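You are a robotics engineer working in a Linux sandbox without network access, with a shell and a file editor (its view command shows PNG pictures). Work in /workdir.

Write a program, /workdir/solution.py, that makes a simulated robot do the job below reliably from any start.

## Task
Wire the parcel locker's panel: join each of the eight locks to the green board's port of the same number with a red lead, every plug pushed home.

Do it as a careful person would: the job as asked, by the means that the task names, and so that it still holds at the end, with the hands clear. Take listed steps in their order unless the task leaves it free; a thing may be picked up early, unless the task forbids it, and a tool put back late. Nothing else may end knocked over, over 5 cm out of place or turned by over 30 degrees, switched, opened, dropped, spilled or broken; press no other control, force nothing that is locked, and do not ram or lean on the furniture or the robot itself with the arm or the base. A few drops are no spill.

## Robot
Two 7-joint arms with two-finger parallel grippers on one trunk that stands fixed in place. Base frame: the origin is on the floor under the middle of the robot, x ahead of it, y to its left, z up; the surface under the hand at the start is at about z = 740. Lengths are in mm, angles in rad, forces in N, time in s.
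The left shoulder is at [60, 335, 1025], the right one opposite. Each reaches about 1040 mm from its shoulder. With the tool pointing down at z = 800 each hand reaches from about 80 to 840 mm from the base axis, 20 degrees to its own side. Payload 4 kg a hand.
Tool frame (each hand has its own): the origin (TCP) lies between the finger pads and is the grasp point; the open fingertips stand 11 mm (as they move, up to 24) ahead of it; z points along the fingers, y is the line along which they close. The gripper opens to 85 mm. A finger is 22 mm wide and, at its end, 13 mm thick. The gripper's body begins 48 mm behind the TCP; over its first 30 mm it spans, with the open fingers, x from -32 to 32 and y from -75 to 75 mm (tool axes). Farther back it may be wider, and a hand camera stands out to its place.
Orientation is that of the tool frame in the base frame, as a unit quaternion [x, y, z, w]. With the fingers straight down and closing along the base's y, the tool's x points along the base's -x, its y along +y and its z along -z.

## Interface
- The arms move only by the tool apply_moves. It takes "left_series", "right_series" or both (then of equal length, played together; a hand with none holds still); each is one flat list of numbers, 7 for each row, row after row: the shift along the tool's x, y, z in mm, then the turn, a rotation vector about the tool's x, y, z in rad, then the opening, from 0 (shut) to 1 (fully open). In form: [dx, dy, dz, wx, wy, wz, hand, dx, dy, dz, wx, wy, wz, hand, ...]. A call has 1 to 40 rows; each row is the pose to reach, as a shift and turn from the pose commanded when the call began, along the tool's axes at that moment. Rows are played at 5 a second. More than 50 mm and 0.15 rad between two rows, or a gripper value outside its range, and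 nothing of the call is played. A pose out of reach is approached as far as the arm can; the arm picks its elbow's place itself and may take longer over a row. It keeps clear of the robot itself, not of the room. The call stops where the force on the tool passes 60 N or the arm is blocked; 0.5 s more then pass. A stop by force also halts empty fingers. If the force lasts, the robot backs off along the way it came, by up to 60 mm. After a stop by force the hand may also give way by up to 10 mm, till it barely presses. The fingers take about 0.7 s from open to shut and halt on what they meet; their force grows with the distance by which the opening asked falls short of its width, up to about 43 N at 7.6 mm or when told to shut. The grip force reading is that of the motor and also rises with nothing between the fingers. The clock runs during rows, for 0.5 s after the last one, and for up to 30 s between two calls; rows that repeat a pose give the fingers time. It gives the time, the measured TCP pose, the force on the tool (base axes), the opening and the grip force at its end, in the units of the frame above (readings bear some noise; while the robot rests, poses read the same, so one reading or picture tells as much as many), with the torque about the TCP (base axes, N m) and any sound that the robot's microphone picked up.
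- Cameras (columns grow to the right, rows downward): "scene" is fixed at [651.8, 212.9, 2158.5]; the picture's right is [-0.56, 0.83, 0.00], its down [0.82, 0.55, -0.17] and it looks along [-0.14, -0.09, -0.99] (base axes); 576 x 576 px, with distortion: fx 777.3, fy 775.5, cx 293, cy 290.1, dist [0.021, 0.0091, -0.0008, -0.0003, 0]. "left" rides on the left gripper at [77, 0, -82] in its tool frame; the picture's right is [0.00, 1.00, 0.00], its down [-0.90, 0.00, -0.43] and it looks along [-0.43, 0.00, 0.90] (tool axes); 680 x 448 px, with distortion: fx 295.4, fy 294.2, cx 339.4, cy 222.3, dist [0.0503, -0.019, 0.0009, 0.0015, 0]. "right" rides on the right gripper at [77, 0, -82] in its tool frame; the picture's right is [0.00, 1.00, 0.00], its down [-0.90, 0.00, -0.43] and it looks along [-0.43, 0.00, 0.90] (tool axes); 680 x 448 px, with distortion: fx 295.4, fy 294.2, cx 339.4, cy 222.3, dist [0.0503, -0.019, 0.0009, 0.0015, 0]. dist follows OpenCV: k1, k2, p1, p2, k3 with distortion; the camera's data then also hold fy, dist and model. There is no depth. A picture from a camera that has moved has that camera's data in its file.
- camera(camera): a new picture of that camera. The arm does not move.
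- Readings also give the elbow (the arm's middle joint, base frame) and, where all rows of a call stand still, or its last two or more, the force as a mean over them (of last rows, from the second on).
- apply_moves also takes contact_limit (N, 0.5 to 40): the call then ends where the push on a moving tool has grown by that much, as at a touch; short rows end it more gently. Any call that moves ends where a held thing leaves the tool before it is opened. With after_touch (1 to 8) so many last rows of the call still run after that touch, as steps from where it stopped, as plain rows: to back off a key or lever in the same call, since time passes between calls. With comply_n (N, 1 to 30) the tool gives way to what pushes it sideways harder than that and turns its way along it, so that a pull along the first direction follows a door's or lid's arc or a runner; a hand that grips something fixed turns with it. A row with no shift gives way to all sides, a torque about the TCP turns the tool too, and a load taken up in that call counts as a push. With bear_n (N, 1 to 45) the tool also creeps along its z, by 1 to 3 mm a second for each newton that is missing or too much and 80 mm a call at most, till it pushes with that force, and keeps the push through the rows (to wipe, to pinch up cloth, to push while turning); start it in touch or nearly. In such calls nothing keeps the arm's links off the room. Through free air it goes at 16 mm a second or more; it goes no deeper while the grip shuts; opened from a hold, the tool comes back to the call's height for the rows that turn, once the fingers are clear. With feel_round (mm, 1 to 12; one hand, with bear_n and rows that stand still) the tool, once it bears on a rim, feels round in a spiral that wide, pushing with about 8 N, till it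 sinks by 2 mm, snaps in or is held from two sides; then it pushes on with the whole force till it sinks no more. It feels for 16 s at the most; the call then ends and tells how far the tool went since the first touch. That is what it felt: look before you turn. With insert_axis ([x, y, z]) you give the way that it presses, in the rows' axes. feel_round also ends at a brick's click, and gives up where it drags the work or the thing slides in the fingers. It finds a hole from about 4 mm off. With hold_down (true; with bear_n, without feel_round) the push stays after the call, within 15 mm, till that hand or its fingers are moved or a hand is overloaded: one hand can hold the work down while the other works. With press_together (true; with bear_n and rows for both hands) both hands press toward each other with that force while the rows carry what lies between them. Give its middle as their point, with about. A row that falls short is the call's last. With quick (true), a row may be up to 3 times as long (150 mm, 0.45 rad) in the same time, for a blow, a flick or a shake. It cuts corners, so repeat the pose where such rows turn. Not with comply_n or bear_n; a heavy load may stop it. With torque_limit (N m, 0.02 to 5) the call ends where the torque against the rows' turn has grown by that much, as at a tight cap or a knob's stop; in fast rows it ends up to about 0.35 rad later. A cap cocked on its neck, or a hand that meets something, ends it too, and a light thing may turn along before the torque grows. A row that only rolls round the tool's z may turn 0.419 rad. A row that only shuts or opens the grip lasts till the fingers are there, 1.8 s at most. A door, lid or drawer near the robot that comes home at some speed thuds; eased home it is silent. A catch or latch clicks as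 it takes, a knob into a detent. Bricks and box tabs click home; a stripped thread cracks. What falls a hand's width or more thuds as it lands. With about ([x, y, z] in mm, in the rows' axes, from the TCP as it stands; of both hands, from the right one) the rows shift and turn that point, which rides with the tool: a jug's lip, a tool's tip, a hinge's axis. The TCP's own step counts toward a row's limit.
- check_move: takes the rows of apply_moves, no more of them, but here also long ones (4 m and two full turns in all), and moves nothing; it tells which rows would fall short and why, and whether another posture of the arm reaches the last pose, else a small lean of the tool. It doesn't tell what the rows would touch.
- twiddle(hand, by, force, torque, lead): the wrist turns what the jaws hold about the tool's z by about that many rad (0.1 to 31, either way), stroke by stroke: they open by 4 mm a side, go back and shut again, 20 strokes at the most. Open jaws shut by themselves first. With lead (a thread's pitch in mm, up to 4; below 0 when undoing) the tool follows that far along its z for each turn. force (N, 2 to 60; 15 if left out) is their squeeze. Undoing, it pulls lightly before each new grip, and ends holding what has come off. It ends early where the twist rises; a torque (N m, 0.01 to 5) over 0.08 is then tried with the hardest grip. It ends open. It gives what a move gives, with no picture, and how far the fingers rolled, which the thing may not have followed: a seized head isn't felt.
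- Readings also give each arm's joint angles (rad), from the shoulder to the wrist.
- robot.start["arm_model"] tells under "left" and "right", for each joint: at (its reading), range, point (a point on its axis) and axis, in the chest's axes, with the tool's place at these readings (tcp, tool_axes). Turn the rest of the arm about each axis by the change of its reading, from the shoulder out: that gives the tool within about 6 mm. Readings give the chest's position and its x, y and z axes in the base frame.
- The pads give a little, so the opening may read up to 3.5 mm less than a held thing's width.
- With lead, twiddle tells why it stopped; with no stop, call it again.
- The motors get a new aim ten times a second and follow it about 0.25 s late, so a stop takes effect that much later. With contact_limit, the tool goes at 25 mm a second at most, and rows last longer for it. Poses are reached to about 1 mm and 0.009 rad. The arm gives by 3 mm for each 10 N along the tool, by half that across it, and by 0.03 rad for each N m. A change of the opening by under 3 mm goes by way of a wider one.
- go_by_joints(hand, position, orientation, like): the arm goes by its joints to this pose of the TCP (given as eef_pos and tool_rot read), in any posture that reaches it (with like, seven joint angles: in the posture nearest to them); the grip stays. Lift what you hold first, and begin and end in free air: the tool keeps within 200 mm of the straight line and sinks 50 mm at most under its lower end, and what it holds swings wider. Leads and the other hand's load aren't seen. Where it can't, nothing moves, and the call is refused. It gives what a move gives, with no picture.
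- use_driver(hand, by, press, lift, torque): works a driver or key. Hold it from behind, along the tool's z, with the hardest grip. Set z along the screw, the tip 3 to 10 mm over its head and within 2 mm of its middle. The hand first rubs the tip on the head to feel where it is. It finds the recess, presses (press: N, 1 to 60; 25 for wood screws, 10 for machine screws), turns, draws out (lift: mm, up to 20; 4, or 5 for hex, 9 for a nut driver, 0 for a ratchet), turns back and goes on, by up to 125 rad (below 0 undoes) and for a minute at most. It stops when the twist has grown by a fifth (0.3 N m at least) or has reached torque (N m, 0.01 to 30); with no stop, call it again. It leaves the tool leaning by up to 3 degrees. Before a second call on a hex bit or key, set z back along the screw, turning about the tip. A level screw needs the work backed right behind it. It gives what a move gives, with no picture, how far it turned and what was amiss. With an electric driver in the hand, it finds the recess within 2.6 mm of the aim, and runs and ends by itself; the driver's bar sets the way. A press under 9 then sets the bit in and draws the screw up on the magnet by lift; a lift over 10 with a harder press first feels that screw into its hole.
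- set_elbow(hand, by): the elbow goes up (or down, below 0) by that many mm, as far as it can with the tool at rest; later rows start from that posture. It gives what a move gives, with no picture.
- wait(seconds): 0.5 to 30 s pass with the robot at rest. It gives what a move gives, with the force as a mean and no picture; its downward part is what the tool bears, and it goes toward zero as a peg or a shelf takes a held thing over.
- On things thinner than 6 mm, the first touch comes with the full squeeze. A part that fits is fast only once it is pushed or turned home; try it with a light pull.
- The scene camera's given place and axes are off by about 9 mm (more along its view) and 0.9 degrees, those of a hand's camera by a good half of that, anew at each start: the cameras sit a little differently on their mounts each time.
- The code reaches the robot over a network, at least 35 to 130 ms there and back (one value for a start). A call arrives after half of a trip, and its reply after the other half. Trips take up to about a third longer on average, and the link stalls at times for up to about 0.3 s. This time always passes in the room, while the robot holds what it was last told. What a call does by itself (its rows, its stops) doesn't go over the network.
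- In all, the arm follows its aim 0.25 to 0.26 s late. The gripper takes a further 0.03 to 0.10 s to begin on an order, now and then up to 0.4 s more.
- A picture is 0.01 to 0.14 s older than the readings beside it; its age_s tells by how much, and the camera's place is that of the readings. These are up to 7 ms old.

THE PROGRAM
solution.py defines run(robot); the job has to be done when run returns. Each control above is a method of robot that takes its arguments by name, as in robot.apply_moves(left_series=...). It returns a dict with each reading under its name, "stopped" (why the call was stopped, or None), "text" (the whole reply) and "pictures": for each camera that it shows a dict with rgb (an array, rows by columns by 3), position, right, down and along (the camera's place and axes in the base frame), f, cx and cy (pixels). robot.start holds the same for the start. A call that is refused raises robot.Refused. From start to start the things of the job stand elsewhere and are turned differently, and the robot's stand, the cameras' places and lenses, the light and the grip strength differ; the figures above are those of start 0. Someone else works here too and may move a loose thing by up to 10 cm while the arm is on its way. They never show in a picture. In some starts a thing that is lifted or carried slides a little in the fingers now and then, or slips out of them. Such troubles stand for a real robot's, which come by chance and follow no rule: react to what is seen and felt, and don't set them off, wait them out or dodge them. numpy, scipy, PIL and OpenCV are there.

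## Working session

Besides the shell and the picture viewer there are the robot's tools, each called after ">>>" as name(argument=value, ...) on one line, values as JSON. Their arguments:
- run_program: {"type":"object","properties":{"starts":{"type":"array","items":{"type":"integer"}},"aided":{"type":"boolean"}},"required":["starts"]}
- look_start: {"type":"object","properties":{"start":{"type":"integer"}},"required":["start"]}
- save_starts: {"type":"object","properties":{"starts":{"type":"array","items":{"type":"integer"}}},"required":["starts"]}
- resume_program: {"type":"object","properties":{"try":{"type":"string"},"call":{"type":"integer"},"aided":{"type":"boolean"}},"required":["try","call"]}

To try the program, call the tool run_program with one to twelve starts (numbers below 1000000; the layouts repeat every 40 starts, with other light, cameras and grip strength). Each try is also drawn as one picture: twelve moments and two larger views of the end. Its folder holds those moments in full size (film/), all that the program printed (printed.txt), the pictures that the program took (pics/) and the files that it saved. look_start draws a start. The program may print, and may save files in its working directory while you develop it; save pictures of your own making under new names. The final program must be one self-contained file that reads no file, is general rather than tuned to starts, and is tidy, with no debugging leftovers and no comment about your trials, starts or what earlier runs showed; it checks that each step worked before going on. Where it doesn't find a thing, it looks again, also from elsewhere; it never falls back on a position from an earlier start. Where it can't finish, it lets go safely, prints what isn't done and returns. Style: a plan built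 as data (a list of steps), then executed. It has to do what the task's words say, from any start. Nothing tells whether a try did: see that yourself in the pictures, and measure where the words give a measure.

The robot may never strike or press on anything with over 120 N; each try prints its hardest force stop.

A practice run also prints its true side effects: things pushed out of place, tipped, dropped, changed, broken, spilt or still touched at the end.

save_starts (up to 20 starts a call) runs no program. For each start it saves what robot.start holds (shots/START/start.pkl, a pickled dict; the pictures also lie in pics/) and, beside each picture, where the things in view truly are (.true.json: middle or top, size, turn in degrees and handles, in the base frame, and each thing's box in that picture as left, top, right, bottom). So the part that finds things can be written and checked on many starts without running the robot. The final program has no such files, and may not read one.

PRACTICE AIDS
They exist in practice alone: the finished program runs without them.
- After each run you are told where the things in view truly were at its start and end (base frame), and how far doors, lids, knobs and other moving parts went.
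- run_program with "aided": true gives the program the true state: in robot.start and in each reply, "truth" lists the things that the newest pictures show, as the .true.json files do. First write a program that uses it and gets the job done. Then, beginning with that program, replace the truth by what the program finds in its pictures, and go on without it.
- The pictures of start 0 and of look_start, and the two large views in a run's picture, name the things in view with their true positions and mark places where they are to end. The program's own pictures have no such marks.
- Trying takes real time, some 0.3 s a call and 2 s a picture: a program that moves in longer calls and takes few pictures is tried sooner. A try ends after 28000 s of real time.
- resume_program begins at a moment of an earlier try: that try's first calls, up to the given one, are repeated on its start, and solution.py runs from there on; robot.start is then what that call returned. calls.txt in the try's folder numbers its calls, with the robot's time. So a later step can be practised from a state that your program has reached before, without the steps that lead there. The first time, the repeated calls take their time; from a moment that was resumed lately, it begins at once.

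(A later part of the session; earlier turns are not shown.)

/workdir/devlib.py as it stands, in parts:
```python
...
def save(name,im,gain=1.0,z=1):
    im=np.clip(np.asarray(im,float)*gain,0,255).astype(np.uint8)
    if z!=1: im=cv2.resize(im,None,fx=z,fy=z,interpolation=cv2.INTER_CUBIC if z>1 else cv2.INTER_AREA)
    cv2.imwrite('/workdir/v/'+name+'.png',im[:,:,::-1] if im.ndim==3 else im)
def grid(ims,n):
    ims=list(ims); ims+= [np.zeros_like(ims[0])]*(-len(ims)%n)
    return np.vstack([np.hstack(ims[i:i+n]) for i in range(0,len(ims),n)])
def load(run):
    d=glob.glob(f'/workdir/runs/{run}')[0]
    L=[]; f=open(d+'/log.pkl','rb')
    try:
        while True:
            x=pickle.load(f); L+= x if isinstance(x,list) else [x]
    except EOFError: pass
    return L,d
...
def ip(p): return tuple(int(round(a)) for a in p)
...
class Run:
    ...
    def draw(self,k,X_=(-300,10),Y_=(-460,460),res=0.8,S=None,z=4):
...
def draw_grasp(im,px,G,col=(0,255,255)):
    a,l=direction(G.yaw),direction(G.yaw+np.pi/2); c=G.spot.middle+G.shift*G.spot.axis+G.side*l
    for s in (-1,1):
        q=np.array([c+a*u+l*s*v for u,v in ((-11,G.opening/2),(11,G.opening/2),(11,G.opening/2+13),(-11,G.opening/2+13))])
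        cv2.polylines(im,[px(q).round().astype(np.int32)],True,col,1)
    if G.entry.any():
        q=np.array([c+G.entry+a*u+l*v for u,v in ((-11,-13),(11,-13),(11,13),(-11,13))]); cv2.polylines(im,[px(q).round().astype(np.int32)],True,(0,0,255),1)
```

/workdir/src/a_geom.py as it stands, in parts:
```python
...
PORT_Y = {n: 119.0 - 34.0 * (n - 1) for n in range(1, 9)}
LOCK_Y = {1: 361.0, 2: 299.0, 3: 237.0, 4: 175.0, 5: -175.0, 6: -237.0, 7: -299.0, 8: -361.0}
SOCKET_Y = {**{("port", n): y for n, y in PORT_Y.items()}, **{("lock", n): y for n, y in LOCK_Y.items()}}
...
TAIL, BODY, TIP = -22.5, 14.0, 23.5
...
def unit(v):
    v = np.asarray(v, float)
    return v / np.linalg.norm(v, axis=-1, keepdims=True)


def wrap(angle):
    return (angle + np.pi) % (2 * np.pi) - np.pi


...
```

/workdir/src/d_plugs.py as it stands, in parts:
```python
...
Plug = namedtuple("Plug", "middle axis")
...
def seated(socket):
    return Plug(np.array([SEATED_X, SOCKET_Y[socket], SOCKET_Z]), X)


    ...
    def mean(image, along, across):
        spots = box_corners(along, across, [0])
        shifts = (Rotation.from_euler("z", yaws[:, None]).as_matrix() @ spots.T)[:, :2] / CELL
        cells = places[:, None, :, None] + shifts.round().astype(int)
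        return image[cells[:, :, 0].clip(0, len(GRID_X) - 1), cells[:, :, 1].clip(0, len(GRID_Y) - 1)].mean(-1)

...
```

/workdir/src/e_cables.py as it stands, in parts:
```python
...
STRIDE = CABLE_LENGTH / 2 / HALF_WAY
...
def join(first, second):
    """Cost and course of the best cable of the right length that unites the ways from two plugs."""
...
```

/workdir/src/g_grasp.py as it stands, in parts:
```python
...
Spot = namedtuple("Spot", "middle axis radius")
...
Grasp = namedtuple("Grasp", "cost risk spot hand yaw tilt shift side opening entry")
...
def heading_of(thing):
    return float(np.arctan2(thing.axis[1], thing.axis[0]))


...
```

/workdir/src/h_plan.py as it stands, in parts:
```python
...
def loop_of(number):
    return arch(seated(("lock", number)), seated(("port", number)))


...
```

View /workdir/v/a.png

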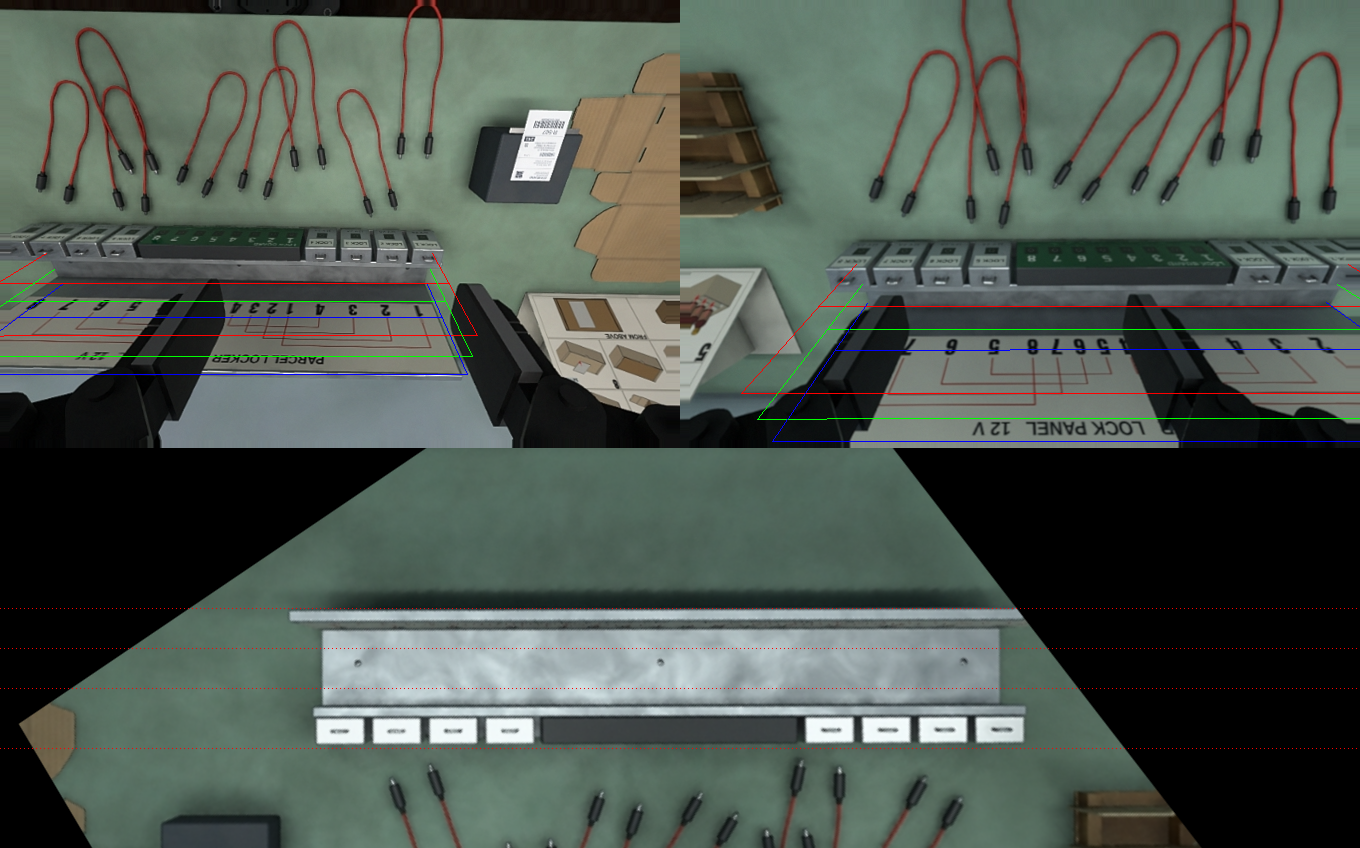

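```bash
cd /workdir && cat brief.sh; grep -a -E "^(SCENE|TAKE|INSERT|TROUBLE|UNPLUG|PRESS|DRAW|LAY)" runs/009_start8/dev.txt | awk '/^SCENE/{printf "\nS%s ", $2; if($0~/FILLDIFF/){match($0,/FILLDIFF \{[^}]*\}/); printf "%s ", substr($0,RSTART,RLENGTH)}; next} /^TAKE/{sub(/^TAKE c[0-9]+ /,""); gsub(/  +/," "); sub(/ tilt.*/,""); printf "%s | ",$0; next} /^INSERT/{printf "INS %s%s ",$2,$3; next} {printf "%s ",substr($0,1,60)}' | cut -c1-190 | head -48
```

```text
grep -v "^  c\|^  pic\|^  plan.*{}\|heard: snap'\]\|^LIFT" /workdir/runs/$1/dev.txt | awk '/^SCENE/{s="S"$2" "$3; if($7!=16) s=s" n="$7; if($0~/FILLDIFF/){match($0,/FILLDIFF [^}]*}/); s=s" "substr($0,RSTART,RLENGTH)}; n=split($0,a," ; "); for(i=1;i<=n;i++){m=split(a[i],b," "); split(b[m],c,"/"); if(c[1]>40||c[2]<7) s=s" "b[m-1]" "b[m]}; printf "\n%s ", s; next} /^INSERT/{printf "-> %s%s ", substr($2,3,1), substr($3,1,1); next} /^TAKE/{sub(/TAKE c[0-9]* /,""); gsub(/  +/," "); printf "%s ", $0; next} {gsub(/  +/," "); printf "| %s ", substr($0,1,110)}' | cut -c1-${2:-330}; echo

S0 7 [-124.6 -37.8 7.2] hd -0 pt -0 cost 0.1 risk 0.0 r yaw -0 | INS ('port',5) 
S1 10 [-42.8 382.5 6.8] hd -3 pt -3 cost 2.3 risk 0.0 l yaw -27 | INS ('port',1) 
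S2 4 [-63.5 361.3 7.1] hd 53 pt -2 cost 0.1 risk 0.0 l yaw 53 | INS ('lock',1) 
S3 13 [-100.4 -131.2 6.9] hd 3 pt -1 cost 3.8 risk 0.0 r yaw 27 | INS ('port',6) 
S4 9 [-77.9 -97.7 6.7] hd -36 pt -2 cost 0.1 risk 0.0 r yaw -36 | INS ('lock',5) 
S5 6 [ -72.6 -188. 6.6] hd -40 pt -1 cost 1.2 risk 1.0 r yaw -40 | INS ('lock',6) 
S6 12 [-146.5 -339.2 6.9] hd -25 pt -1 cost 0.3 risk 0.0 r yaw -25 | INS ('lock',8) 
S7 14 [-96.6 4.8 7. ] hd -1 pt -0 cost 0.2 risk 0.0 r yaw -1 | INS ('port',7) 
S8 12 [-88.1 57.5 7. ] hd 36 pt -0 cost 0.9 risk 0.0 r yaw 36 | INS ('lock',7) 
S9 12 CABLE [-167. -308.7 3.2] hd 34 pt 5 cost 0.7 risk 0.4 r yaw 34 | DRAW [-75.  -49.8   0. ] [-174.8 -318.5    6. ] 
S10 9 [-168.7 -290.7 6.6] hd 51 pt 0 cost 11.6 risk 9.0 r yaw 39 | TROUBLE c279 the plug is held too high to be put in LAY_DOWN 
S11 10 CABLE [-185.6 -330.6 7.9] hd 57 pt 6 cost 0.5 risk 0.0 r yaw -123 | DRAW [-53.4 -27.4   0. ] [-201.  -331.5    6. ] 
S12 12 [-216.6 -297.3 6.7] hd 74 pt 1 cost 2.0 risk 0.0 r yaw -286 | INS ('port',8) 
S13 13 [-55.9 219.7 7.1] hd 7 pt -2 cost 0.1 risk 0.0 l yaw 7 | INS ('lock',2) 
S14 12 [-173. 143.6 7. ] hd 8 pt 1 cost 0.1 risk 0.0 l yaw 8 | INS ('port',3) 
S15 14 [-22.6 173.3 7.4] hd -2 pt -2 cost 0.1 risk 0.0 l yaw -2 | INS ('port',2) 
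S16 13 CABLE [-164.9 143.9 8.6] hd 69 pt 2 cost 0.0 risk 0.0 l yaw 69 | DRAW [-69.6 -57.1   0. ] [-190.2  130.5    6. ] 
S17 13 [-213. 152.7 6.9] hd 88 pt -0 cost 0.3 risk 0.0 l yaw 88 | INS ('lock',3) 
S18 14 [ -33.9 -275.2 6.8] hd -2 pt -1 cost 1.2 risk 0.4 r yaw -14 | INS ('port',4) 
S19 15 CABLE [ -90.8 -118.1 3.9] hd -22 pt -2 cost 2.4 risk 2.4 r yaw -22 | DRAW [-32.5  13.    0. ] [ -51.3 -157.8    6. ] 
S20 FILLDIFF {('lock', 6)} 3 [-14. 17. 36.] hd 0 pt 0 cost 0.3 risk 0.0 l yaw 0 | UNPLUG ('port', 4) LAY_DOWN 
S21 11 [ -14. -299. 36.] hd 0 pt 0 cost 0.1 risk 0.0 r yaw -0 | UNPLUG ('lock', 7) LAY_DOWN 
S22 14 [-78.1 -68.4 7.9] hd -25 pt -4 cost 14.2 risk 13.4 r yaw -25 | TROUBLE c550 a finger landed on something 
S23 12 [ -45.3 -329.7 6.4] hd -46 pt -2 cost 1.4 risk 0.0 r yaw -34 | INS ('port',4) 
S24 13 [ -22.1 -151.5 6.6] hd -11 pt -2 cost 1.3 risk 0.7 r yaw 1 | TROUBLE c593 a finger landed on something 
S25 14 CABLE [-163.9 -87.9 3.8] hd 44 pt -8 cost 1.3 risk 0.4 r yaw -136 | TROUBLE c607 the hand did not get over the lead (out of reac 
S26 14 CABLE [-152.4 -76.6 2.1] hd 43 pt -3 cost 5.7 risk 4.6 r yaw -137 | TROUBLE c621 the hand did not get over the lead (out of reac 
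S27 FILLDIFF {('lock', 6)} 6 [-14. -85. 36.] hd 0 pt 0 cost 0.3 risk 0.0 r yaw -0 | UNPLUG ('port', 7) LAY_DOWN 
S28 FILLDIFF {('lock', 6)} 13 [-137.4 11.8 8.4] hd 64 pt -7 cost 0.2 risk 0.0 l yaw 64 | INS ('lock',4) 
S29 13 [ -19.5 -147. 6.1] hd -24 pt -3 cost 8.7 risk 7.5 r yaw -12 | INS ('lock',6) TROUBLE c692 the plug did not snap home LAY_DOWN 
S30 FILLDIFF {('lock', 6)} 11 [ -14. -175. 36.] hd 0 pt 0 cost 0.1 risk 0.0 r yaw -0 | PRESS ('lock', 5) 
S31 12 [ -14. -237. 36.] hd 0 pt 0 cost 0.1 risk 0.0 r yaw -0 | PRESS ('lock', 6) 
S32 
S33 
S34 
S35 
```

```bash
cd /workdir && cat show.py; python3 show.py 009_start8 18,19,20,22 -420,240 1.0; grep -a -E "^SCENE (19|20|21|22) " runs/009_start8/dev.txt | cut -c1-420
```

```text
import sys
exec(open('/workdir/devlib.py').read())
R=Run(sys.argv[1]); ks=[int(k) for k in sys.argv[2].split(',')]
Y_=tuple(float(a) for a in sys.argv[3].split(',')) if len(sys.argv)>3 else (-460,460)
res=float(sys.argv[4]) if len(sys.argv)>4 else 1.0
ims=[]
for k in ks:
    im=R.draw(k,(-320,10),Y_,res); cv2.putText(im,str(k),(5,im.shape[0]-8),0,0.7,(255,255,0),2); ims.append(im)
save('a',grid(ims,max(1,int(1900//ims[0].shape[1]))))
SCENE 19 c483 pics 192..199 ends 16 dt 5  P8-L8 14/50 ; P7-L7 60/10 ; P6-L6 16/27 ; P5-L5 16/31 ; P4-15(-10,-212,7|-57) 25/10 ; P3-L3 14/60 ; P2-L2 15/21 ; P1-L1 13/21
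SCENE 20 c503 pics 200..207 ends 15 dt 6 FILLDIFF {('lock', 6)} P8-L8 14/20 ; P6-14(-26,-150,7|-22) 57/3 ; P5-L5 17/20 ; P4-L7 30/18 ; P3-L3 14/53 ; P2-L2 14/22 ; P1-L1 14/22
SCENE 21 c524 pics 208..215 ends 15 dt 7  L7-13(-80,-68,8|-26) 23/37 ; P8-L8 13/16 ; P6-14(-22,-153,7|-13) 60/0 ; P5-L5 15/9 ; P3-L3 15/52 ; P2-L2 14/21 ; P1-L1 13/21
SCENE 22 c545 pics 216..223 ends 16 dt 5  12(-45,-330,6|-46)-14(-78,-68,8|-25) 23/22 ; P8-L8 13/7 ; P7-15(-364,68,47|-83) 60/0 ; P6-13(-22,-153,7|-12) 60/0 ; P5-L5 16/7 ; P3-L3 13/53 ; P2-L2 16/22 ; P1-L1 13/22
```

View /workdir/v/a.png

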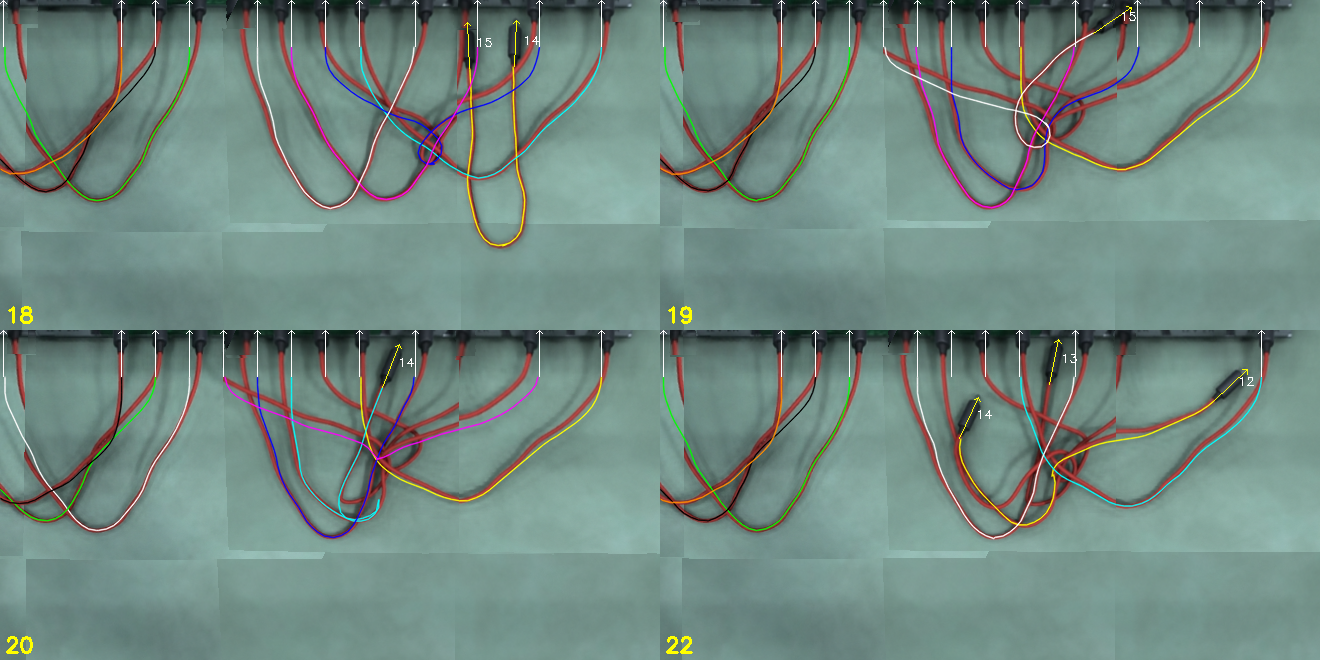

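```bash
cd /workdir && cat > odd.py <<'E'
import sys,re,glob
# one line per unusual round
for run in sys.argv[1:]:
  for d in sorted(glob.glob('/workdir/runs/'+run),key=lambda d:int(d.split('start')[-1])):
    rounds=[]; cur=None; end=''
    for l in open(d+'/dev.txt',errors='ignore'):
        l=l.rstrip()
        if l.startswith('SCENE'):
            t=l.split(); cur=dict(k=int(t[1]),s='',odd=False); rounds.append(cur)
            if t[6]!='16': cur['s']+=' n=%s'%t[6]; cur['odd']=True
            m=re.search(r'FILLDIFF (\{.*?\})',l)
            if m: cur['s']+=' FD'+re.sub(r"[ '()]|ock|ort",'',m.group(1)); cur['odd']=True
            for a,c,g in re.findall(r'(\S+-\S+) (\d+)/(\d+)',l):
                if int(c)>45 or int(g)<5: cur['s']+=' %s:%s/%s'%(re.sub(r'\(.*?\)','',a),c,g); cur['odd']|=int(g)<5
        elif cur is None: continue
        elif l.startswith('TAKE'):
            m=re.search(r'(CABLE)? ?\[(.*?)\] hd (\S+).*risk (\S+) (\w) yaw (\S+)',l)
            cur['s']+=' %s(%s|%s) r%s %s'%('cable' if m.group(1) else '',','.join('%.0f'%float(a) for a in m.group(2).split()),m.group(3),m.group(4),m.group(5))
            cur['odd']|=bool(m.group(1)) or float(m.group(4))>7
        elif l.startswith('INSERT'): cur['s']+='>'+l[9].upper()+l[16]
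        elif l.startswith('TROUBLE'): cur['s']+=' !'+' '.join(l.split()[2:])[:44]; cur['odd']=True
        elif l.startswith(('PRESS','UNPLUG')): cur['s']+=' '+re.sub(r"[ '(),]",'',l); cur['odd']=True
        elif l.startswith('Traceback'): end+=' CRASH'
        elif l.startswith('END'): end+=' '+l
    try: pr=open(d+'/printed.txt').read().strip().split('\n')[-1][:60]
    except Exception: pr=''
    print('==',d.split('/')[-1],len(rounds),'scenes',end,pr)
    n=0
    for r in rounds:
        if r['odd']:
            n+=1
            if n>12: print('   ...'); break
            print('  S%d%s'%(r['k'],r['s'][:170]))
            if 'out of reac' in r['s']: break
E
python3 odd.py '009_start[0-79]' 009_start10 009_start22
```

```text
== 009_start0 60 scenes  END real 3542 Not wired: locks [5].
  S7 7-9:13/4 P3-L3:18/4 (-43,-288,6|6) r0.0 r>P8
  S8 8-10:14/3 P3-L3:19/3 (-79,-35,7|-30) r0.0 l>P2
  S9 9-11:14/4 P3-L3:19/4 (-102,-76,7|-43) r0.0 l>L2
  S10 11-13:14/3 P3-L3:20/3 (-52,-205,7|-1) r0.0 r>L7
  S11 11-14:14/4 P3-L3:21/4 (-38,-155,7|-14) r0.0 r>P7
  S12 12-14:14/4 P3-L3:19/4 (-82,-156,6|29) r0.0 r>L6
  S13 13-15:15/4 P3-L3:20/4 cable(-210,-215,2|59) r0.0 r
  S14 14-15:15/4 P3-L3:20/4 cable(-198,-235,2|59) r0.0 r
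  S15 13-15:15/4 P3-L3:19/4 cable(-200,-252,2|64) r0.0 r
  S16 14-15:15/4 P3-L3:19/4 cable(-190,-255,4|72) r0.0 r
  S17 14-15:14/4 P3-L3:17/4 (-222,-241,7|101) r0.0 r>P6
  S18 cable(-68,228,2|51) r1.8 l !the hand did not get over the lead (out of r
   ...
== 009_start1 60 scenes  END real 3489 Not wired: locks [4].
  S11 cable(-175,-248,9|35) r0.0 r
  S16 P3-L3:60/25 (-156,23,6|-62) r0.0 r !the hand did not get over the lead (out of r
  S17 P3-L3:60/23 (-155,23,7|-62) r7.0 r !the hand did not get over the lead (out of r
  S18 P3-L3:60/25 cable(-177,64,7|-62) r0.0 l
  S19 P3-L3:60/25 (-177,8,6|-76) r0.0 r !the hand did not get over the lead (out of r
  S20 P3-L3:60/21 (-177,8,6|-76) r7.0 r !the hand did not get over the lead (out of r
  S21 P3-L3:60/24 cable(-188,55,4|-76) r0.0 l
  S22 P3-L3:60/25 (-198,12,6|-81) r0.0 r !the hand did not get over the lead (out of r
  S23 P3-L3:60/9 (-198,12,6|-81) r7.0 r !the hand did not get over the lead (out of r
  S24 cable(-205,56,5|-81) r0.0 l
  S25 P3-L3:50/18 (-219,12,7|-88) r0.0 r !the hand did not get over the lead (out of r
  S26 (-220,12,8|-89) r7.0 r !the hand did not get over the lead (out of r
   ...
== 009_start2 21 scenes  END real 1753 All eight locks are wired.
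  S5 (-58,72,10|35) r2.4 l>P5 !the plug did not snap home
  S15 cable(-248,290,3|-14) r0.0 l
  S18 (-14,-175,36|0) r0.0 r PRESSlock5
  S19 (-14,-299,36|0) r0.0 r PRESSlock7
== 009_start3 20 scenes  END real 1692 All eight locks are wired.
  S15 cable(-206,-219,3|85) r0.0 r
  S16 (-121,-96,7|58) r13.6 r !the plug is held too high to be put in
  S18 (-14,175,36|0) r0.0 l PRESSlock4
== 009_start4 22 scenes  END real 1778 All eight locks are wired.
  S11 (-47,-74,7|-8) r8.9 r !the plug is held too high to be put in
  S16 FD{p,7} L7-15:60/32 (-39,261,7|6) r0.3 l>P1
  S17 FD{p,7} (-14,-51,36|0) r0.0 r PRESSport6
  S18 FD{l,3} P3-15:60/10 (-373,28,11|85) r0.0 l !the plug is not where it was seen
  S19 FD{l,3} (-14,237,36|0) r0.0 l PRESSlock3
  S20 (-14,-51,36|0) r0.0 r PRESSport6
== 009_start5 60 scenes  END real 3356 Not wired: locks [5].
  S11 cable(-66,48,6|-23) r0.3 l
  S12 cable(-68,67,5|-5) r0.0 l
  S13 (-36,66,7|-8) r6.3 l !a finger landed on something
  S14 cable(-82,73,5|-8) r0.0 l
  S15 cable(-81,87,5|5) r0.0 l
  S16 cable(-93,84,4|3) r0.0 l
  S17 FD{p,4} cable(-100,98,6|3) r9.0 l
  S18 cable(-152,119,6|-20) r0.0 l
  S20 cable(-88,94,4|5) r0.0 l
  S24 cable(-100,-33,6|-33) r0.0 r
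  S25 (-139,-89,7|-51) r0.0 r !the hand did not get over the lead (out of r
  S26 (-56,-39,6|-34) r0.9 r !the hand did not get over the lead (out of r
   ...
== 009_start6 57 scenes  END real 3602 All eight locks are wired.
  S9 cable(-192,229,2|-47) r0.0 l !the hand did not get over the lead (out of r
  S10 cable(-202,241,2|-51) r0.0 l !the hand did not get over the lead (out of r
  S11 cable(-212,253,3|-54) r0.0 l !the hand did not get over the lead (out of r
  S12 cable(-219,267,2|-69) r0.0 l !the hand did not get over the lead (out of r
  S13 cable(-224,285,3|-77) r0.0 l !the hand did not get over the lead (out of r
  S14 (-111,274,6|58) r12.8 l !the hand did not get over the lead (out of r
  S15 cable(-192,229,2|-44) r0.0 l !the hand did not get over the lead (out of r
  S16 cable(-137,238,7|46) r12.0 l !the hand did not get over the lead (out of r
  S17 cable(-151,227,4|36) r12.0 l
  S18 cable(-199,247,1|-55) r0.0 l !the hand did not get over the lead (out of r
  S19 cable(-227,301,1|-73) r0.0 l !the hand did not get over the lead (out of r
  S20 cable(-146,244,6|40) r12.0 l
   ...
== 009_start7 21 scenes  END real 1834 All eight locks are wired.
  S15 cable(-82,113,5|-1) r4.0 l
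  S16 (-47,117,10|-0) r8.5 l !the fingers did not get the plug alone
  S17 cable(-92,118,8|-3) r0.4 l
  S19 (-14,17,36|0) r0.0 l PRESSport4
== 009_start9 60 scenes  END real 3438 Not wired: locks [5, 6].
  S15 cable(-79,-101,4|19) r3.3 r
  S16 cable(-199,-138,2|62) r0.0 r
  S17 (-123,-94,7|72) r0.0 r>P6 !the plug did not get to the socket (out of r
  S18 (-46,-50,6|27) r0.0 r>P6 !the plug did not get to the socket (out of r
  S19 (-51,-44,6|29) r7.1 r>P6 !the plug did not get to the socket (out of r
  S20 cable(-94,-66,5|33) r0.0 r
  S21 (-105,-70,7|42) r0.0 r>P6 !the plug did not get to the socket (out of r
  S22 cable(-104,-79,2|36) r0.0 r
  S23 (-109,-48,6|46) r4.7 r>P6 !the plug did not get to the socket (out of r
  S24 cable(-87,-73,5|32) r0.0 r
  S25 (-79,-44,6|36) r0.6 r>P6 !the plug did not get to the socket (out of r
  S26 cable(-137,-106,2|31) r0.0 r
   ...
== 009_start10 22 scenes  END real 1858 All eight locks are wired.
  S14 cable(-74,63,5|-32) r4.8 l
  S15 cable(-85,89,3|-22) r13.5 l
  S16 FD{p,3} cable(-183,-5,4|-62) r0.2 r
  S19 cable(-82,-163,5|-18) r3.2 r
== 009_start22 60 scenes  END real 3124 Not wired: locks [1, 2, 3].
  S12 (-153,85,6|-69) r0.0 l>P2 !the plug did not get to the socket (out of r
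  S13 (-56,83,7|-44) r0.0 l>P2 !the plug did not get to the socket (out of r
  S14 (-60,85,7|-43) r7.0 l>P2 !the plug did not get to the socket (out of r
  S15 cable(-102,128,4|-44) r0.0 l !the hand did not get over the lead (out of r
  S16 cable(-161,179,2|-31) r0.0 l
  S17 (-84,109,6|-44) r0.0 l>P2 !the plug did not get to the socket (out of r
  S18 cable(-89,119,4|-42) r0.0 l
  S19 (-92,94,6|-52) r0.0 l>P2 !the plug did not get to the socket (out of r
  S20 cable(-172,187,2|-37) r0.0 l
  S21 (-76,112,7|-42) r7.0 l>P2 !the plug did not get to the socket (out of r
  S22 (-50,87,6|-43) r7.0 l>P2 !the plug did not get to the socket (out of r
  S23 cable(-146,173,4|-36) r0.0 l
   ...
```

```bash
cd /workdir && cat > showg.py <<'E'
import sys
exec(open('/workdir/devlib.py').read())
R=Run(sys.argv[1]); ks=[int(k) for k in sys.argv[2].split(',')]
Y_=tuple(float(a) for a in sys.argv[3].split(',')); res=float(sys.argv[4]); X_=(-290,10)
ims=[]
for k in ks:
    im=R.draw(k,X_,Y_,res,z=float(sys.argv[5]) if len(sys.argv)>5 else 4); cv2.putText(im,str(k),(5,im.shape[0]-8),0,0.7,(255,255,0),2)
    px=lambda p:np.stack([(Y_[1]-np.asarray(p)[...,1])/res,(X_[1]-np.asarray(p)[...,0])/res],-1)
    for x in R.L:
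        if x['kind']=='take' and x['scene']==k:
            g=Grasp(*x['grasp']); draw_grasp(im,px,g._replace(spot=Spot(*g.spot)))
    ims.append(im)
save('a',grid(ims,max(1,int(1900//ims[0].shape[1]))))
E
python3 showg.py 009_start5 7,8,9,10,11,12,13,14,15,16,17,18 -60,400 1.0; grep -a -E "^(DRAW|INSERT)" runs/009_start5/dev.txt | head -20 | cut -c1-70 | tr '\n' ';'
```

```text
INSERT ('port', 8) [-4.9 -0.  21.5] [-98.5  -0.   17.4];INSERT ('lock', 8) [-5.9 -0.  21.9] [-98.5   0.   17.4];INSERT ('lock', 7) [-4.9  0.  20.4] [-99.4  -0.   11.3];INSERT ('port', 7) [-4.9 -0.  21.4] [-98.4   0.   17.8];INSERT ('port', 4) [-5.  -0.  21.5] [-98.5   0.   17.4];INSERT ('lock', 4) [-8.2  0.  20.6] [-99.5  -0.   10.4];INSERT ('port', 1) [-5.3  0.  21.8] [-98.3  -0.   18.1];INSERT ('lock', 1) [-4.1  0.  21.4] [-98.4   0.   17.8];INSERT ('lock', 2) [-4.8  0.  21.5] [-98.4  -0.   17.8];INSERT ('port', 2) [-5.5 -0.  21.6] [-98.4   0.   18.1];INSERT ('lock', 3) [-4.9 -0.  21.5] [-98.3  -0.   18.1];DRAW [-36.4  47.7   0. ] [-69.   64.3   6. ];DRAW [-98.1  69.1   0. ] [-127.   111.4    6. ];DRAW [-71.1  55.2   0. ] [-114.1  102.3    6. ];DRAW [-81.3  38.5   0. ] [-118.6  109.1    6. ];DRAW [-80.2  40.9   0. ] [-115.8  101.8    6. ];DRAW [-80.4  40.4   0. ] [-137.2  121.8    6. ];DRAW [-57.6  69.1   0. ] [-153.5  135.2    6. ];INSERT ('port', 4) [-7.3 -0.  20.6] [-99.4   0.   10.9];DRAW [-89.7  -7.8   0. ] [-115.3   91.6    6. ];
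```

View /workdir/v/a.png

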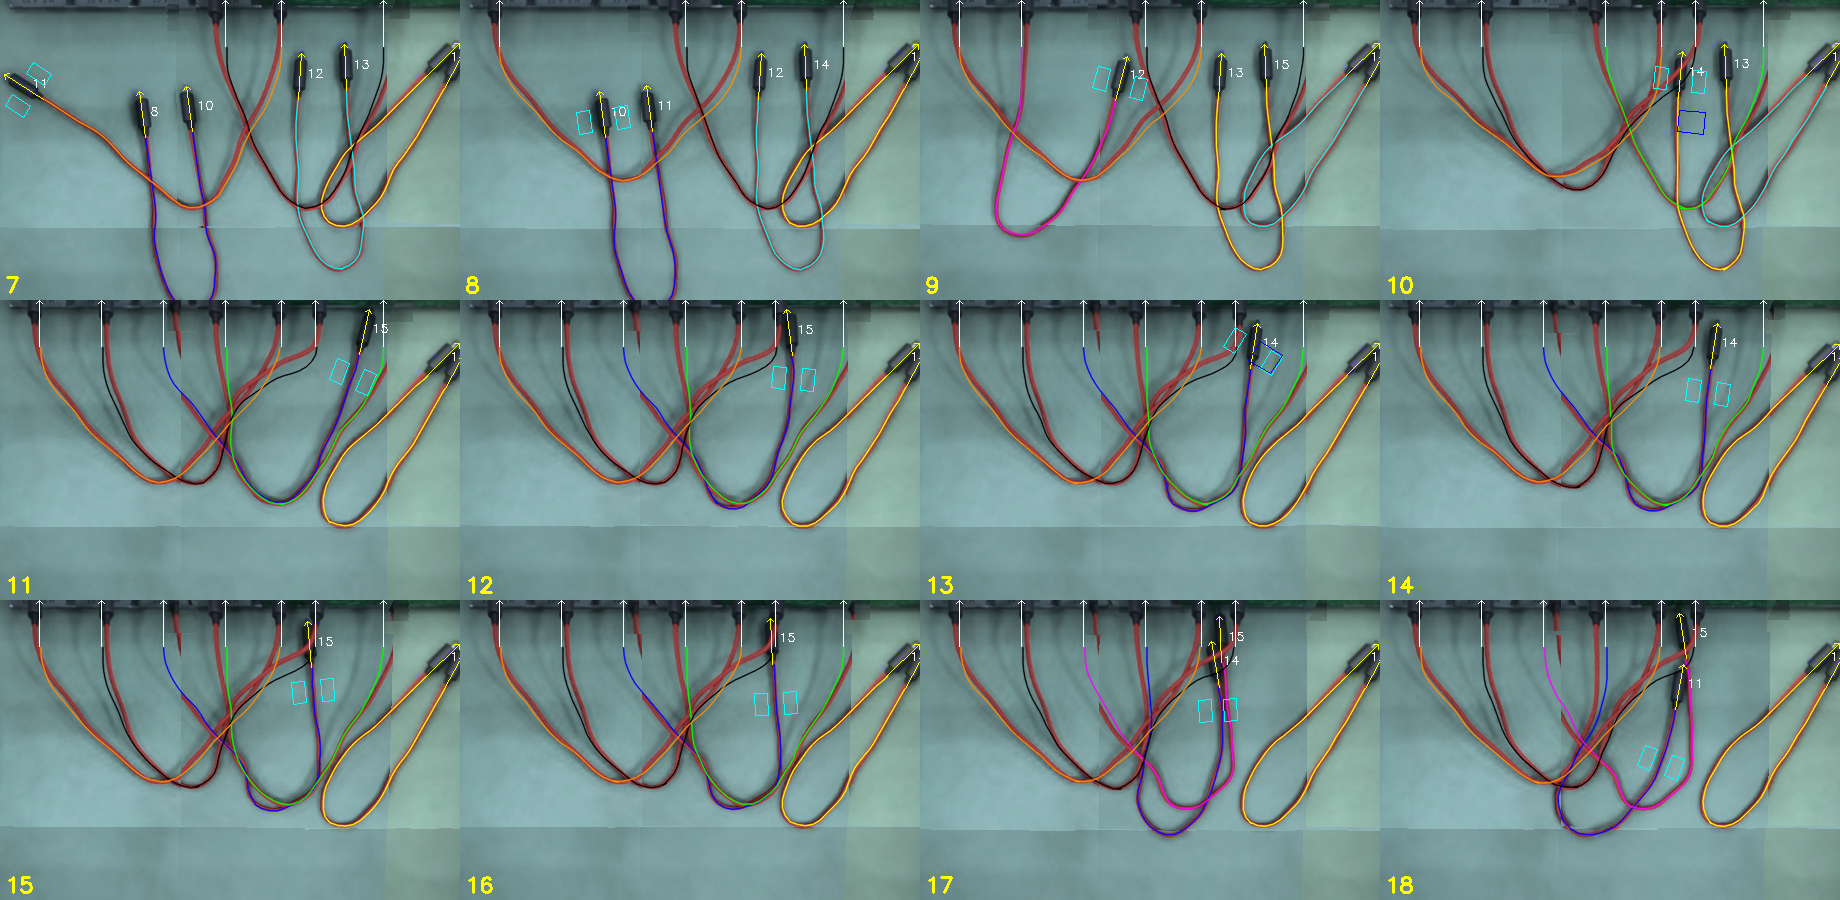

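```bash
cd /workdir && cat > data2.py <<'E'
from devlib import *
import re
out=[]
for d in sorted(glob.glob('runs/009_start*')+glob.glob('runs/008_start*')+glob.glob('runs/01[2-9]_start*')):
    try: L,_=load(d.split('/')[1])
    except Exception as e: continue
    sc={x['k']:x for x in L if x['kind']=='scene'}; tk={x['scene']:x for x in L if x['kind']=='take'}
    del L
    for k,s in sc.items():
        if k+1 not in sc or k not in tk or 'courses' not in s: continue
        t=sc[k+1]; a={e[1] for e in s['ends'] if e[1]}; b={e[1] for e in t['ends'] if e[1]}
        if len(b-a)!=1 or a-b: continue
        so=(b-a).pop(); i=tk[k]['index']
        l=[l for l in s['leads'] if i in l[0]]
        if not l or l[0][1] is None: continue
        l=l[0]; j=sum(l[0])-i; course=l[1] if l[0][0]==i else l[1][::-1]
        i2=[n for n,e in enumerate(t['ends']) if e[1]==so][0]; l2=[l for l in t['leads'] if i2 in l[0]]
        if not l2 or l2[0][1] is None: continue
        l2=l2[0]; j2=sum(l2[0])-i2; course2=l2[1] if l2[0][0]==i2 else l2[1][::-1]
        out.append(dict(run=d,k=k,socket=so,first=s['ends'][i][0],second=s['ends'][j][0],anchored=s['ends'][j][1],after=t['ends'][j2][0],course=course,course2=course2,filled=a))
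pickle.dump(out,open('data2.pkl','wb')); print(len(out),sum(o['anchored'] is None for o in out))
E
python3 data2.py; cat > t10.py <<'E'
from devlib import *
D=[o for o in pickle.load(open('data2.pkl','rb')) if o['anchored'] is None]
def handed(o): return np.sign(o['first'][0][1]-o['second'][0][1])
D.sort(key=lambda o:handed(o)*(SOCKET_Y[o['socket']]-o['first'][0][1]))
ims=[]
for o in D[:96]:
    im=np.full((150,156,3),255,np.uint8); y0=SOCKET_Y[o['socket']]; h=handed(o)
    yc=(h*(o['second'][0][1]-y0))/2-20
    px=lambda p:np.stack([78-(h*(np.asarray(p)[...,1]-y0)-yc)/2.8,(5-np.asarray(p)[...,0])/2.8],-1)
    for c,ends,col in((o['course'],(o['first'],o['second']),(160,160,160)),(o['course2'],(seated(o['socket']),o['after']),(220,0,0))):
        cv2.polylines(im,[(px(c)*8).astype(np.int32)],False,col,1,cv2.LINE_AA,3)
        for m,a in ends: cv2.line(im,ip(px(m-20*a)),ip(px(m+20*a)),(120,120,120) if col[1] else (0,0,0),3)
    cv2.putText(im,o['socket'][0][0]+str(o['socket'][1])+' n%d'%len(o['filled']),(2,146),0,0.35,(0,0,200),1); im[:,0]=0; im[0]=0
    ims.append(im)
save('a',grid(ims,12))
E
python3 t10.py
```

```text
185 94
```

View /workdir/v/a.png

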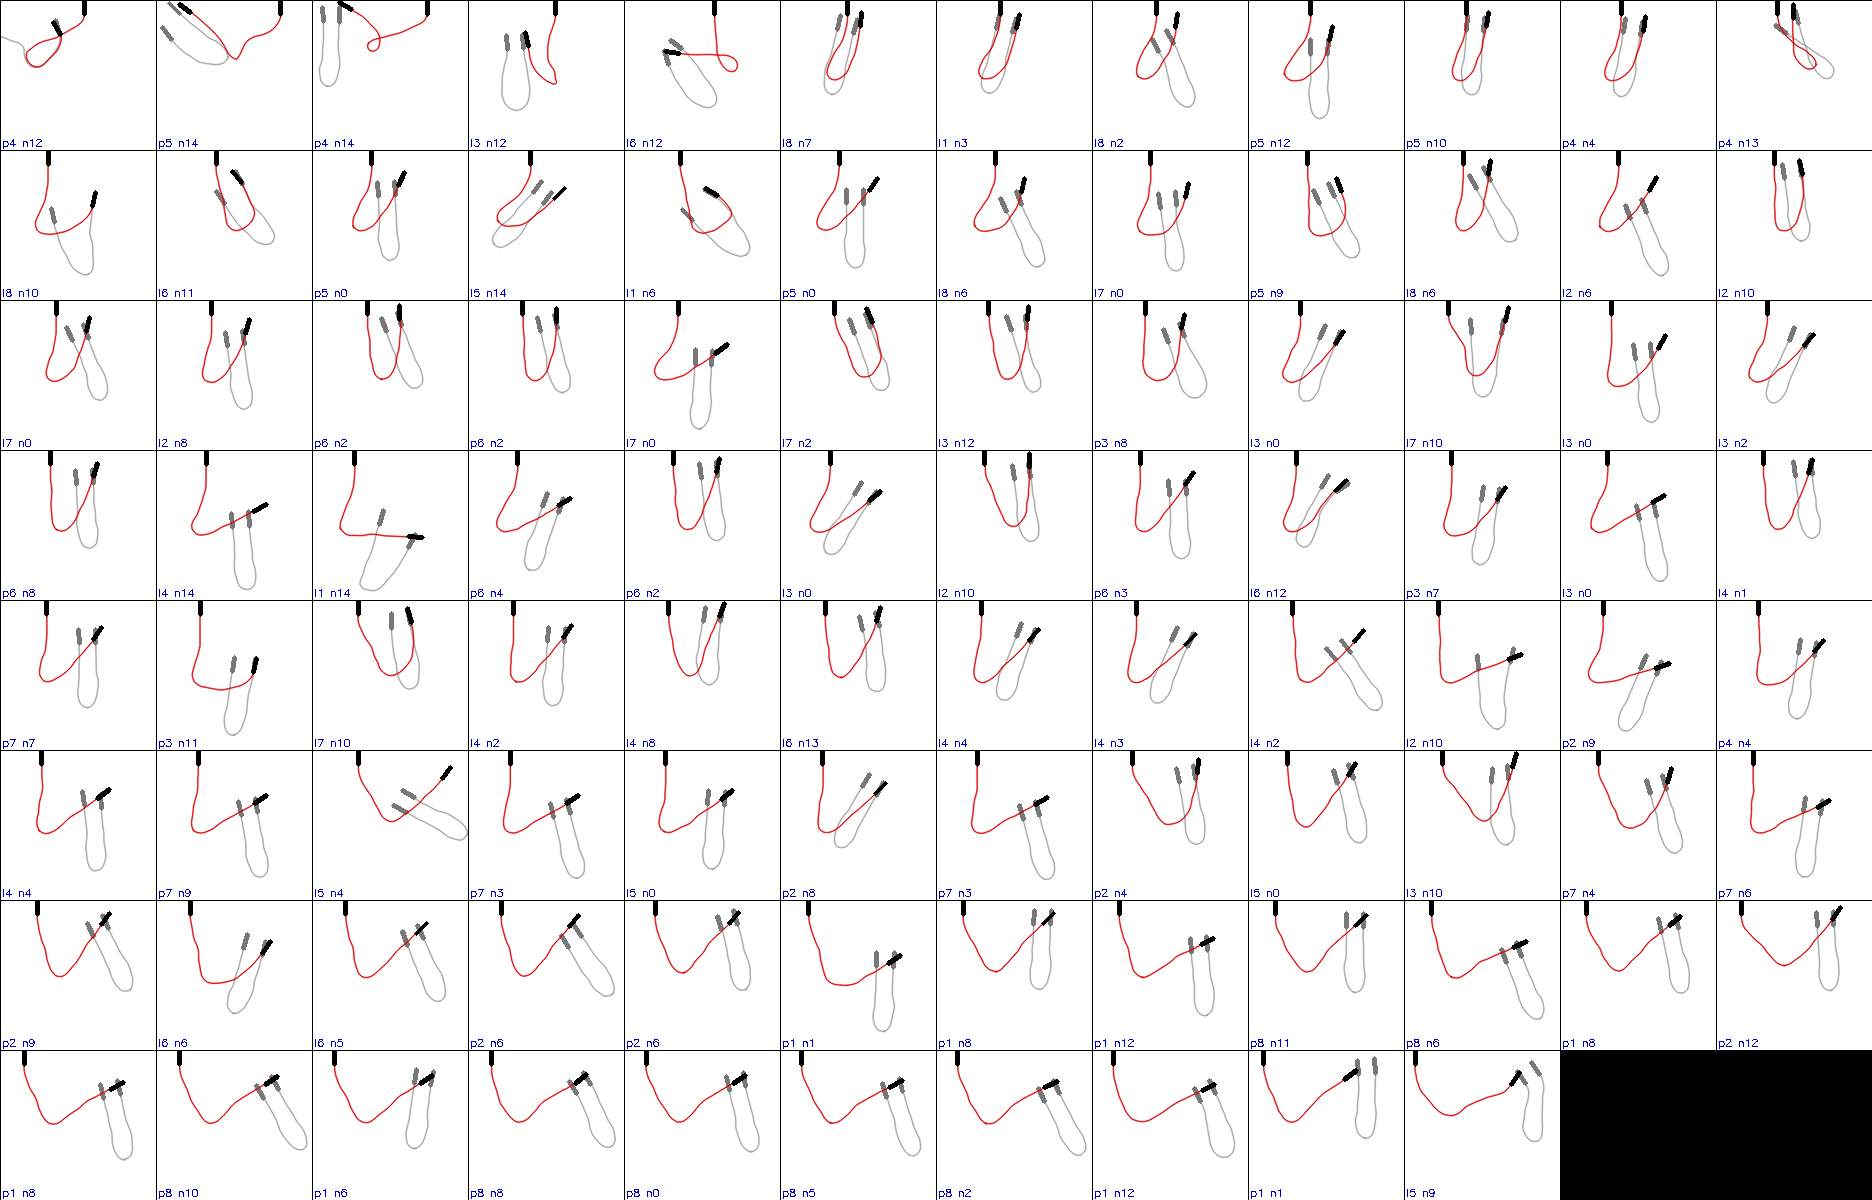

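```bash
cd /workdir && cat > t11.py <<'E'
from devlib import *
A=pickle.load(open('data2.pkl','rb'))
D=[o for o in A if o['anchored'] is None and o['after'][0][2]<12]
def handed(o): return np.sign(o['first'][0][1]-o['second'][0][1])
D=[o for o in D if handed(o)*(SOCKET_Y[o['socket']]-o['second'][0][1])>20 and abs(heading_of(Plug(*o['second'])))<1]
def corner(start,end,a,b):
    gap=(end-start)*[1,1,0]; d=min(np.linalg.norm(gap),a+b-1); e=unit(gap)
    along=np.clip((a*a-b*b+d*d)/(2*d),-a,a); n=np.cross(Z,e)*np.sign(e[1])
    return start*[1,1,0]+along*e+np.sqrt(a*a-along**2)*n
def model(p,o):
    a,b,push,near,lead,sm,lag=p
    s=seated(o['socket']).middle+TAIL*X; m=o['second'][0].copy()
    st=s-lead*X
    k=corner(st,m,a,b); ax=unit((m-k)*[1,1,0])
    m=m+ax*push*max(0,1-np.linalg.norm((m-s)[:2])/near)
    k=corner(st,m,a,b); ax=unit((m-k)*[1,1,0]); ax2=unit(ax+lag*o['second'][1])
    pts=np.array([s,st,k,m+TAIL*ax]); t=np.r_[0,np.cumsum(np.linalg.norm(np.diff(pts[:,:2],axis=0),axis=1))]
    c=np.transpose([np.interp(np.linspace(0,t[-1],50),t,col) for col in pts.T])
    c[1:-1]=ndimage.gaussian_filter1d(c,sm,axis=0,mode='nearest')[1:-1]
    return m,ax2,c
def dense(c): 
    t=np.linspace(0,len(c)-1,300); return np.transpose([np.interp(t,np.arange(len(c)),x) for x in c.T])
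def errs(p):
    E=[]
    for o in D:
        m,ax,c=model(p,o)
        E.append([np.linalg.norm((m-o['after'][0])[:2]),abs(np.degrees(wrap(heading_of(Plug(0,ax))-heading_of(Plug(*o['after']))))),cKDTree(dense(c)[:,:2]).query(o['course2'][:,:2])[0].mean()])
    return np.array(E)
p0=np.array([160,205,40,200,25,2,0.1])
r=optimize.minimize(lambda q:(np.sqrt(9+errs(q*p0)**2)*[1,0.5,1]).sum(),np.ones(7),method='Powell',options=dict(maxfev=700))
p=r.x*p0; print(len(D),p); print(np.percentile(errs(p),[50,80,95],axis=0))
print('still',np.percentile([np.linalg.norm((o['second'][0]-o['after'][0])[:2]) for o in D],[50,80,95]))
# heights along half-leads
print(np.median([np.interp(np.arange(0,380,40),STRIDE*np.arange(len(o['course2'])),o['course2'][:,2]) for o in D],axis=0))
W=[o for o in A if o['anchored']]
ims=[]
for n in (1,2,3,4):
    im=np.full((230,330,3),255,np.uint8); px=lambda q:np.stack([165+(np.asarray(q)[...,1]),(5-np.asarray(q)[...,0])],-1)
    for o in W:
        if min(o['socket'][1],9-o['socket'][1])==n:
            c=o['course2'].copy(); c[:,1]=abs(c[:,1])-(LOCK_Y[n]+PORT_Y[n])/2
            cv2.polylines(im,[(px(c)*8).astype(np.int32)],False,(220,0,0) if o['socket'][0]=='lock' else (0,150,0),1,cv2.LINE_AA,3)
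    c=loop_of(n)-Y*(LOCK_Y[n]+PORT_Y[n])/2; cv2.polylines(im,[(px(c)*8).astype(np.int32)],False,(0,0,255),2,cv2.LINE_AA,3)
    ims.append(im)
save('a',grid(ims,4))
E
python3 t11.py
```

```text
Traceback (most recent call last):
  File "/workdir/t11.py", line 30, in <module>
    r=optimize.minimize(lambda q:(np.sqrt(9+errs(q*p0)**2)*[1,0.5,1]).sum(),np.ones(7),method='Powell',options=dict(maxfev=700))
  File "/workdir/t11.py", line 30, in <lambda>
    r=optimize.minimize(lambda q:(np.sqrt(9+errs(q*p0)**2)*[1,0.5,1]).sum(),np.ones(7),method='Powell',options=dict(maxfev=700))
                                            ~~~~^^^^^^
  File "/workdir/t11.py", line 26, in errs
    m,ax,c=model(p,o)
           ~~~~~^^^^^
  File "/workdir/t11.py", line 19, in model
    c[1:-1]=ndimage.gaussian_filter1d(c,sm,axis=0,mode='nearest')[1:-1]
            ~~~~~~~~~~~~~~~~~~~~~~~~~^^^^^^^^^^^^^^^^^^^^^^^^^^^^
ValueError: Radius must be a nonnegative integer.
```

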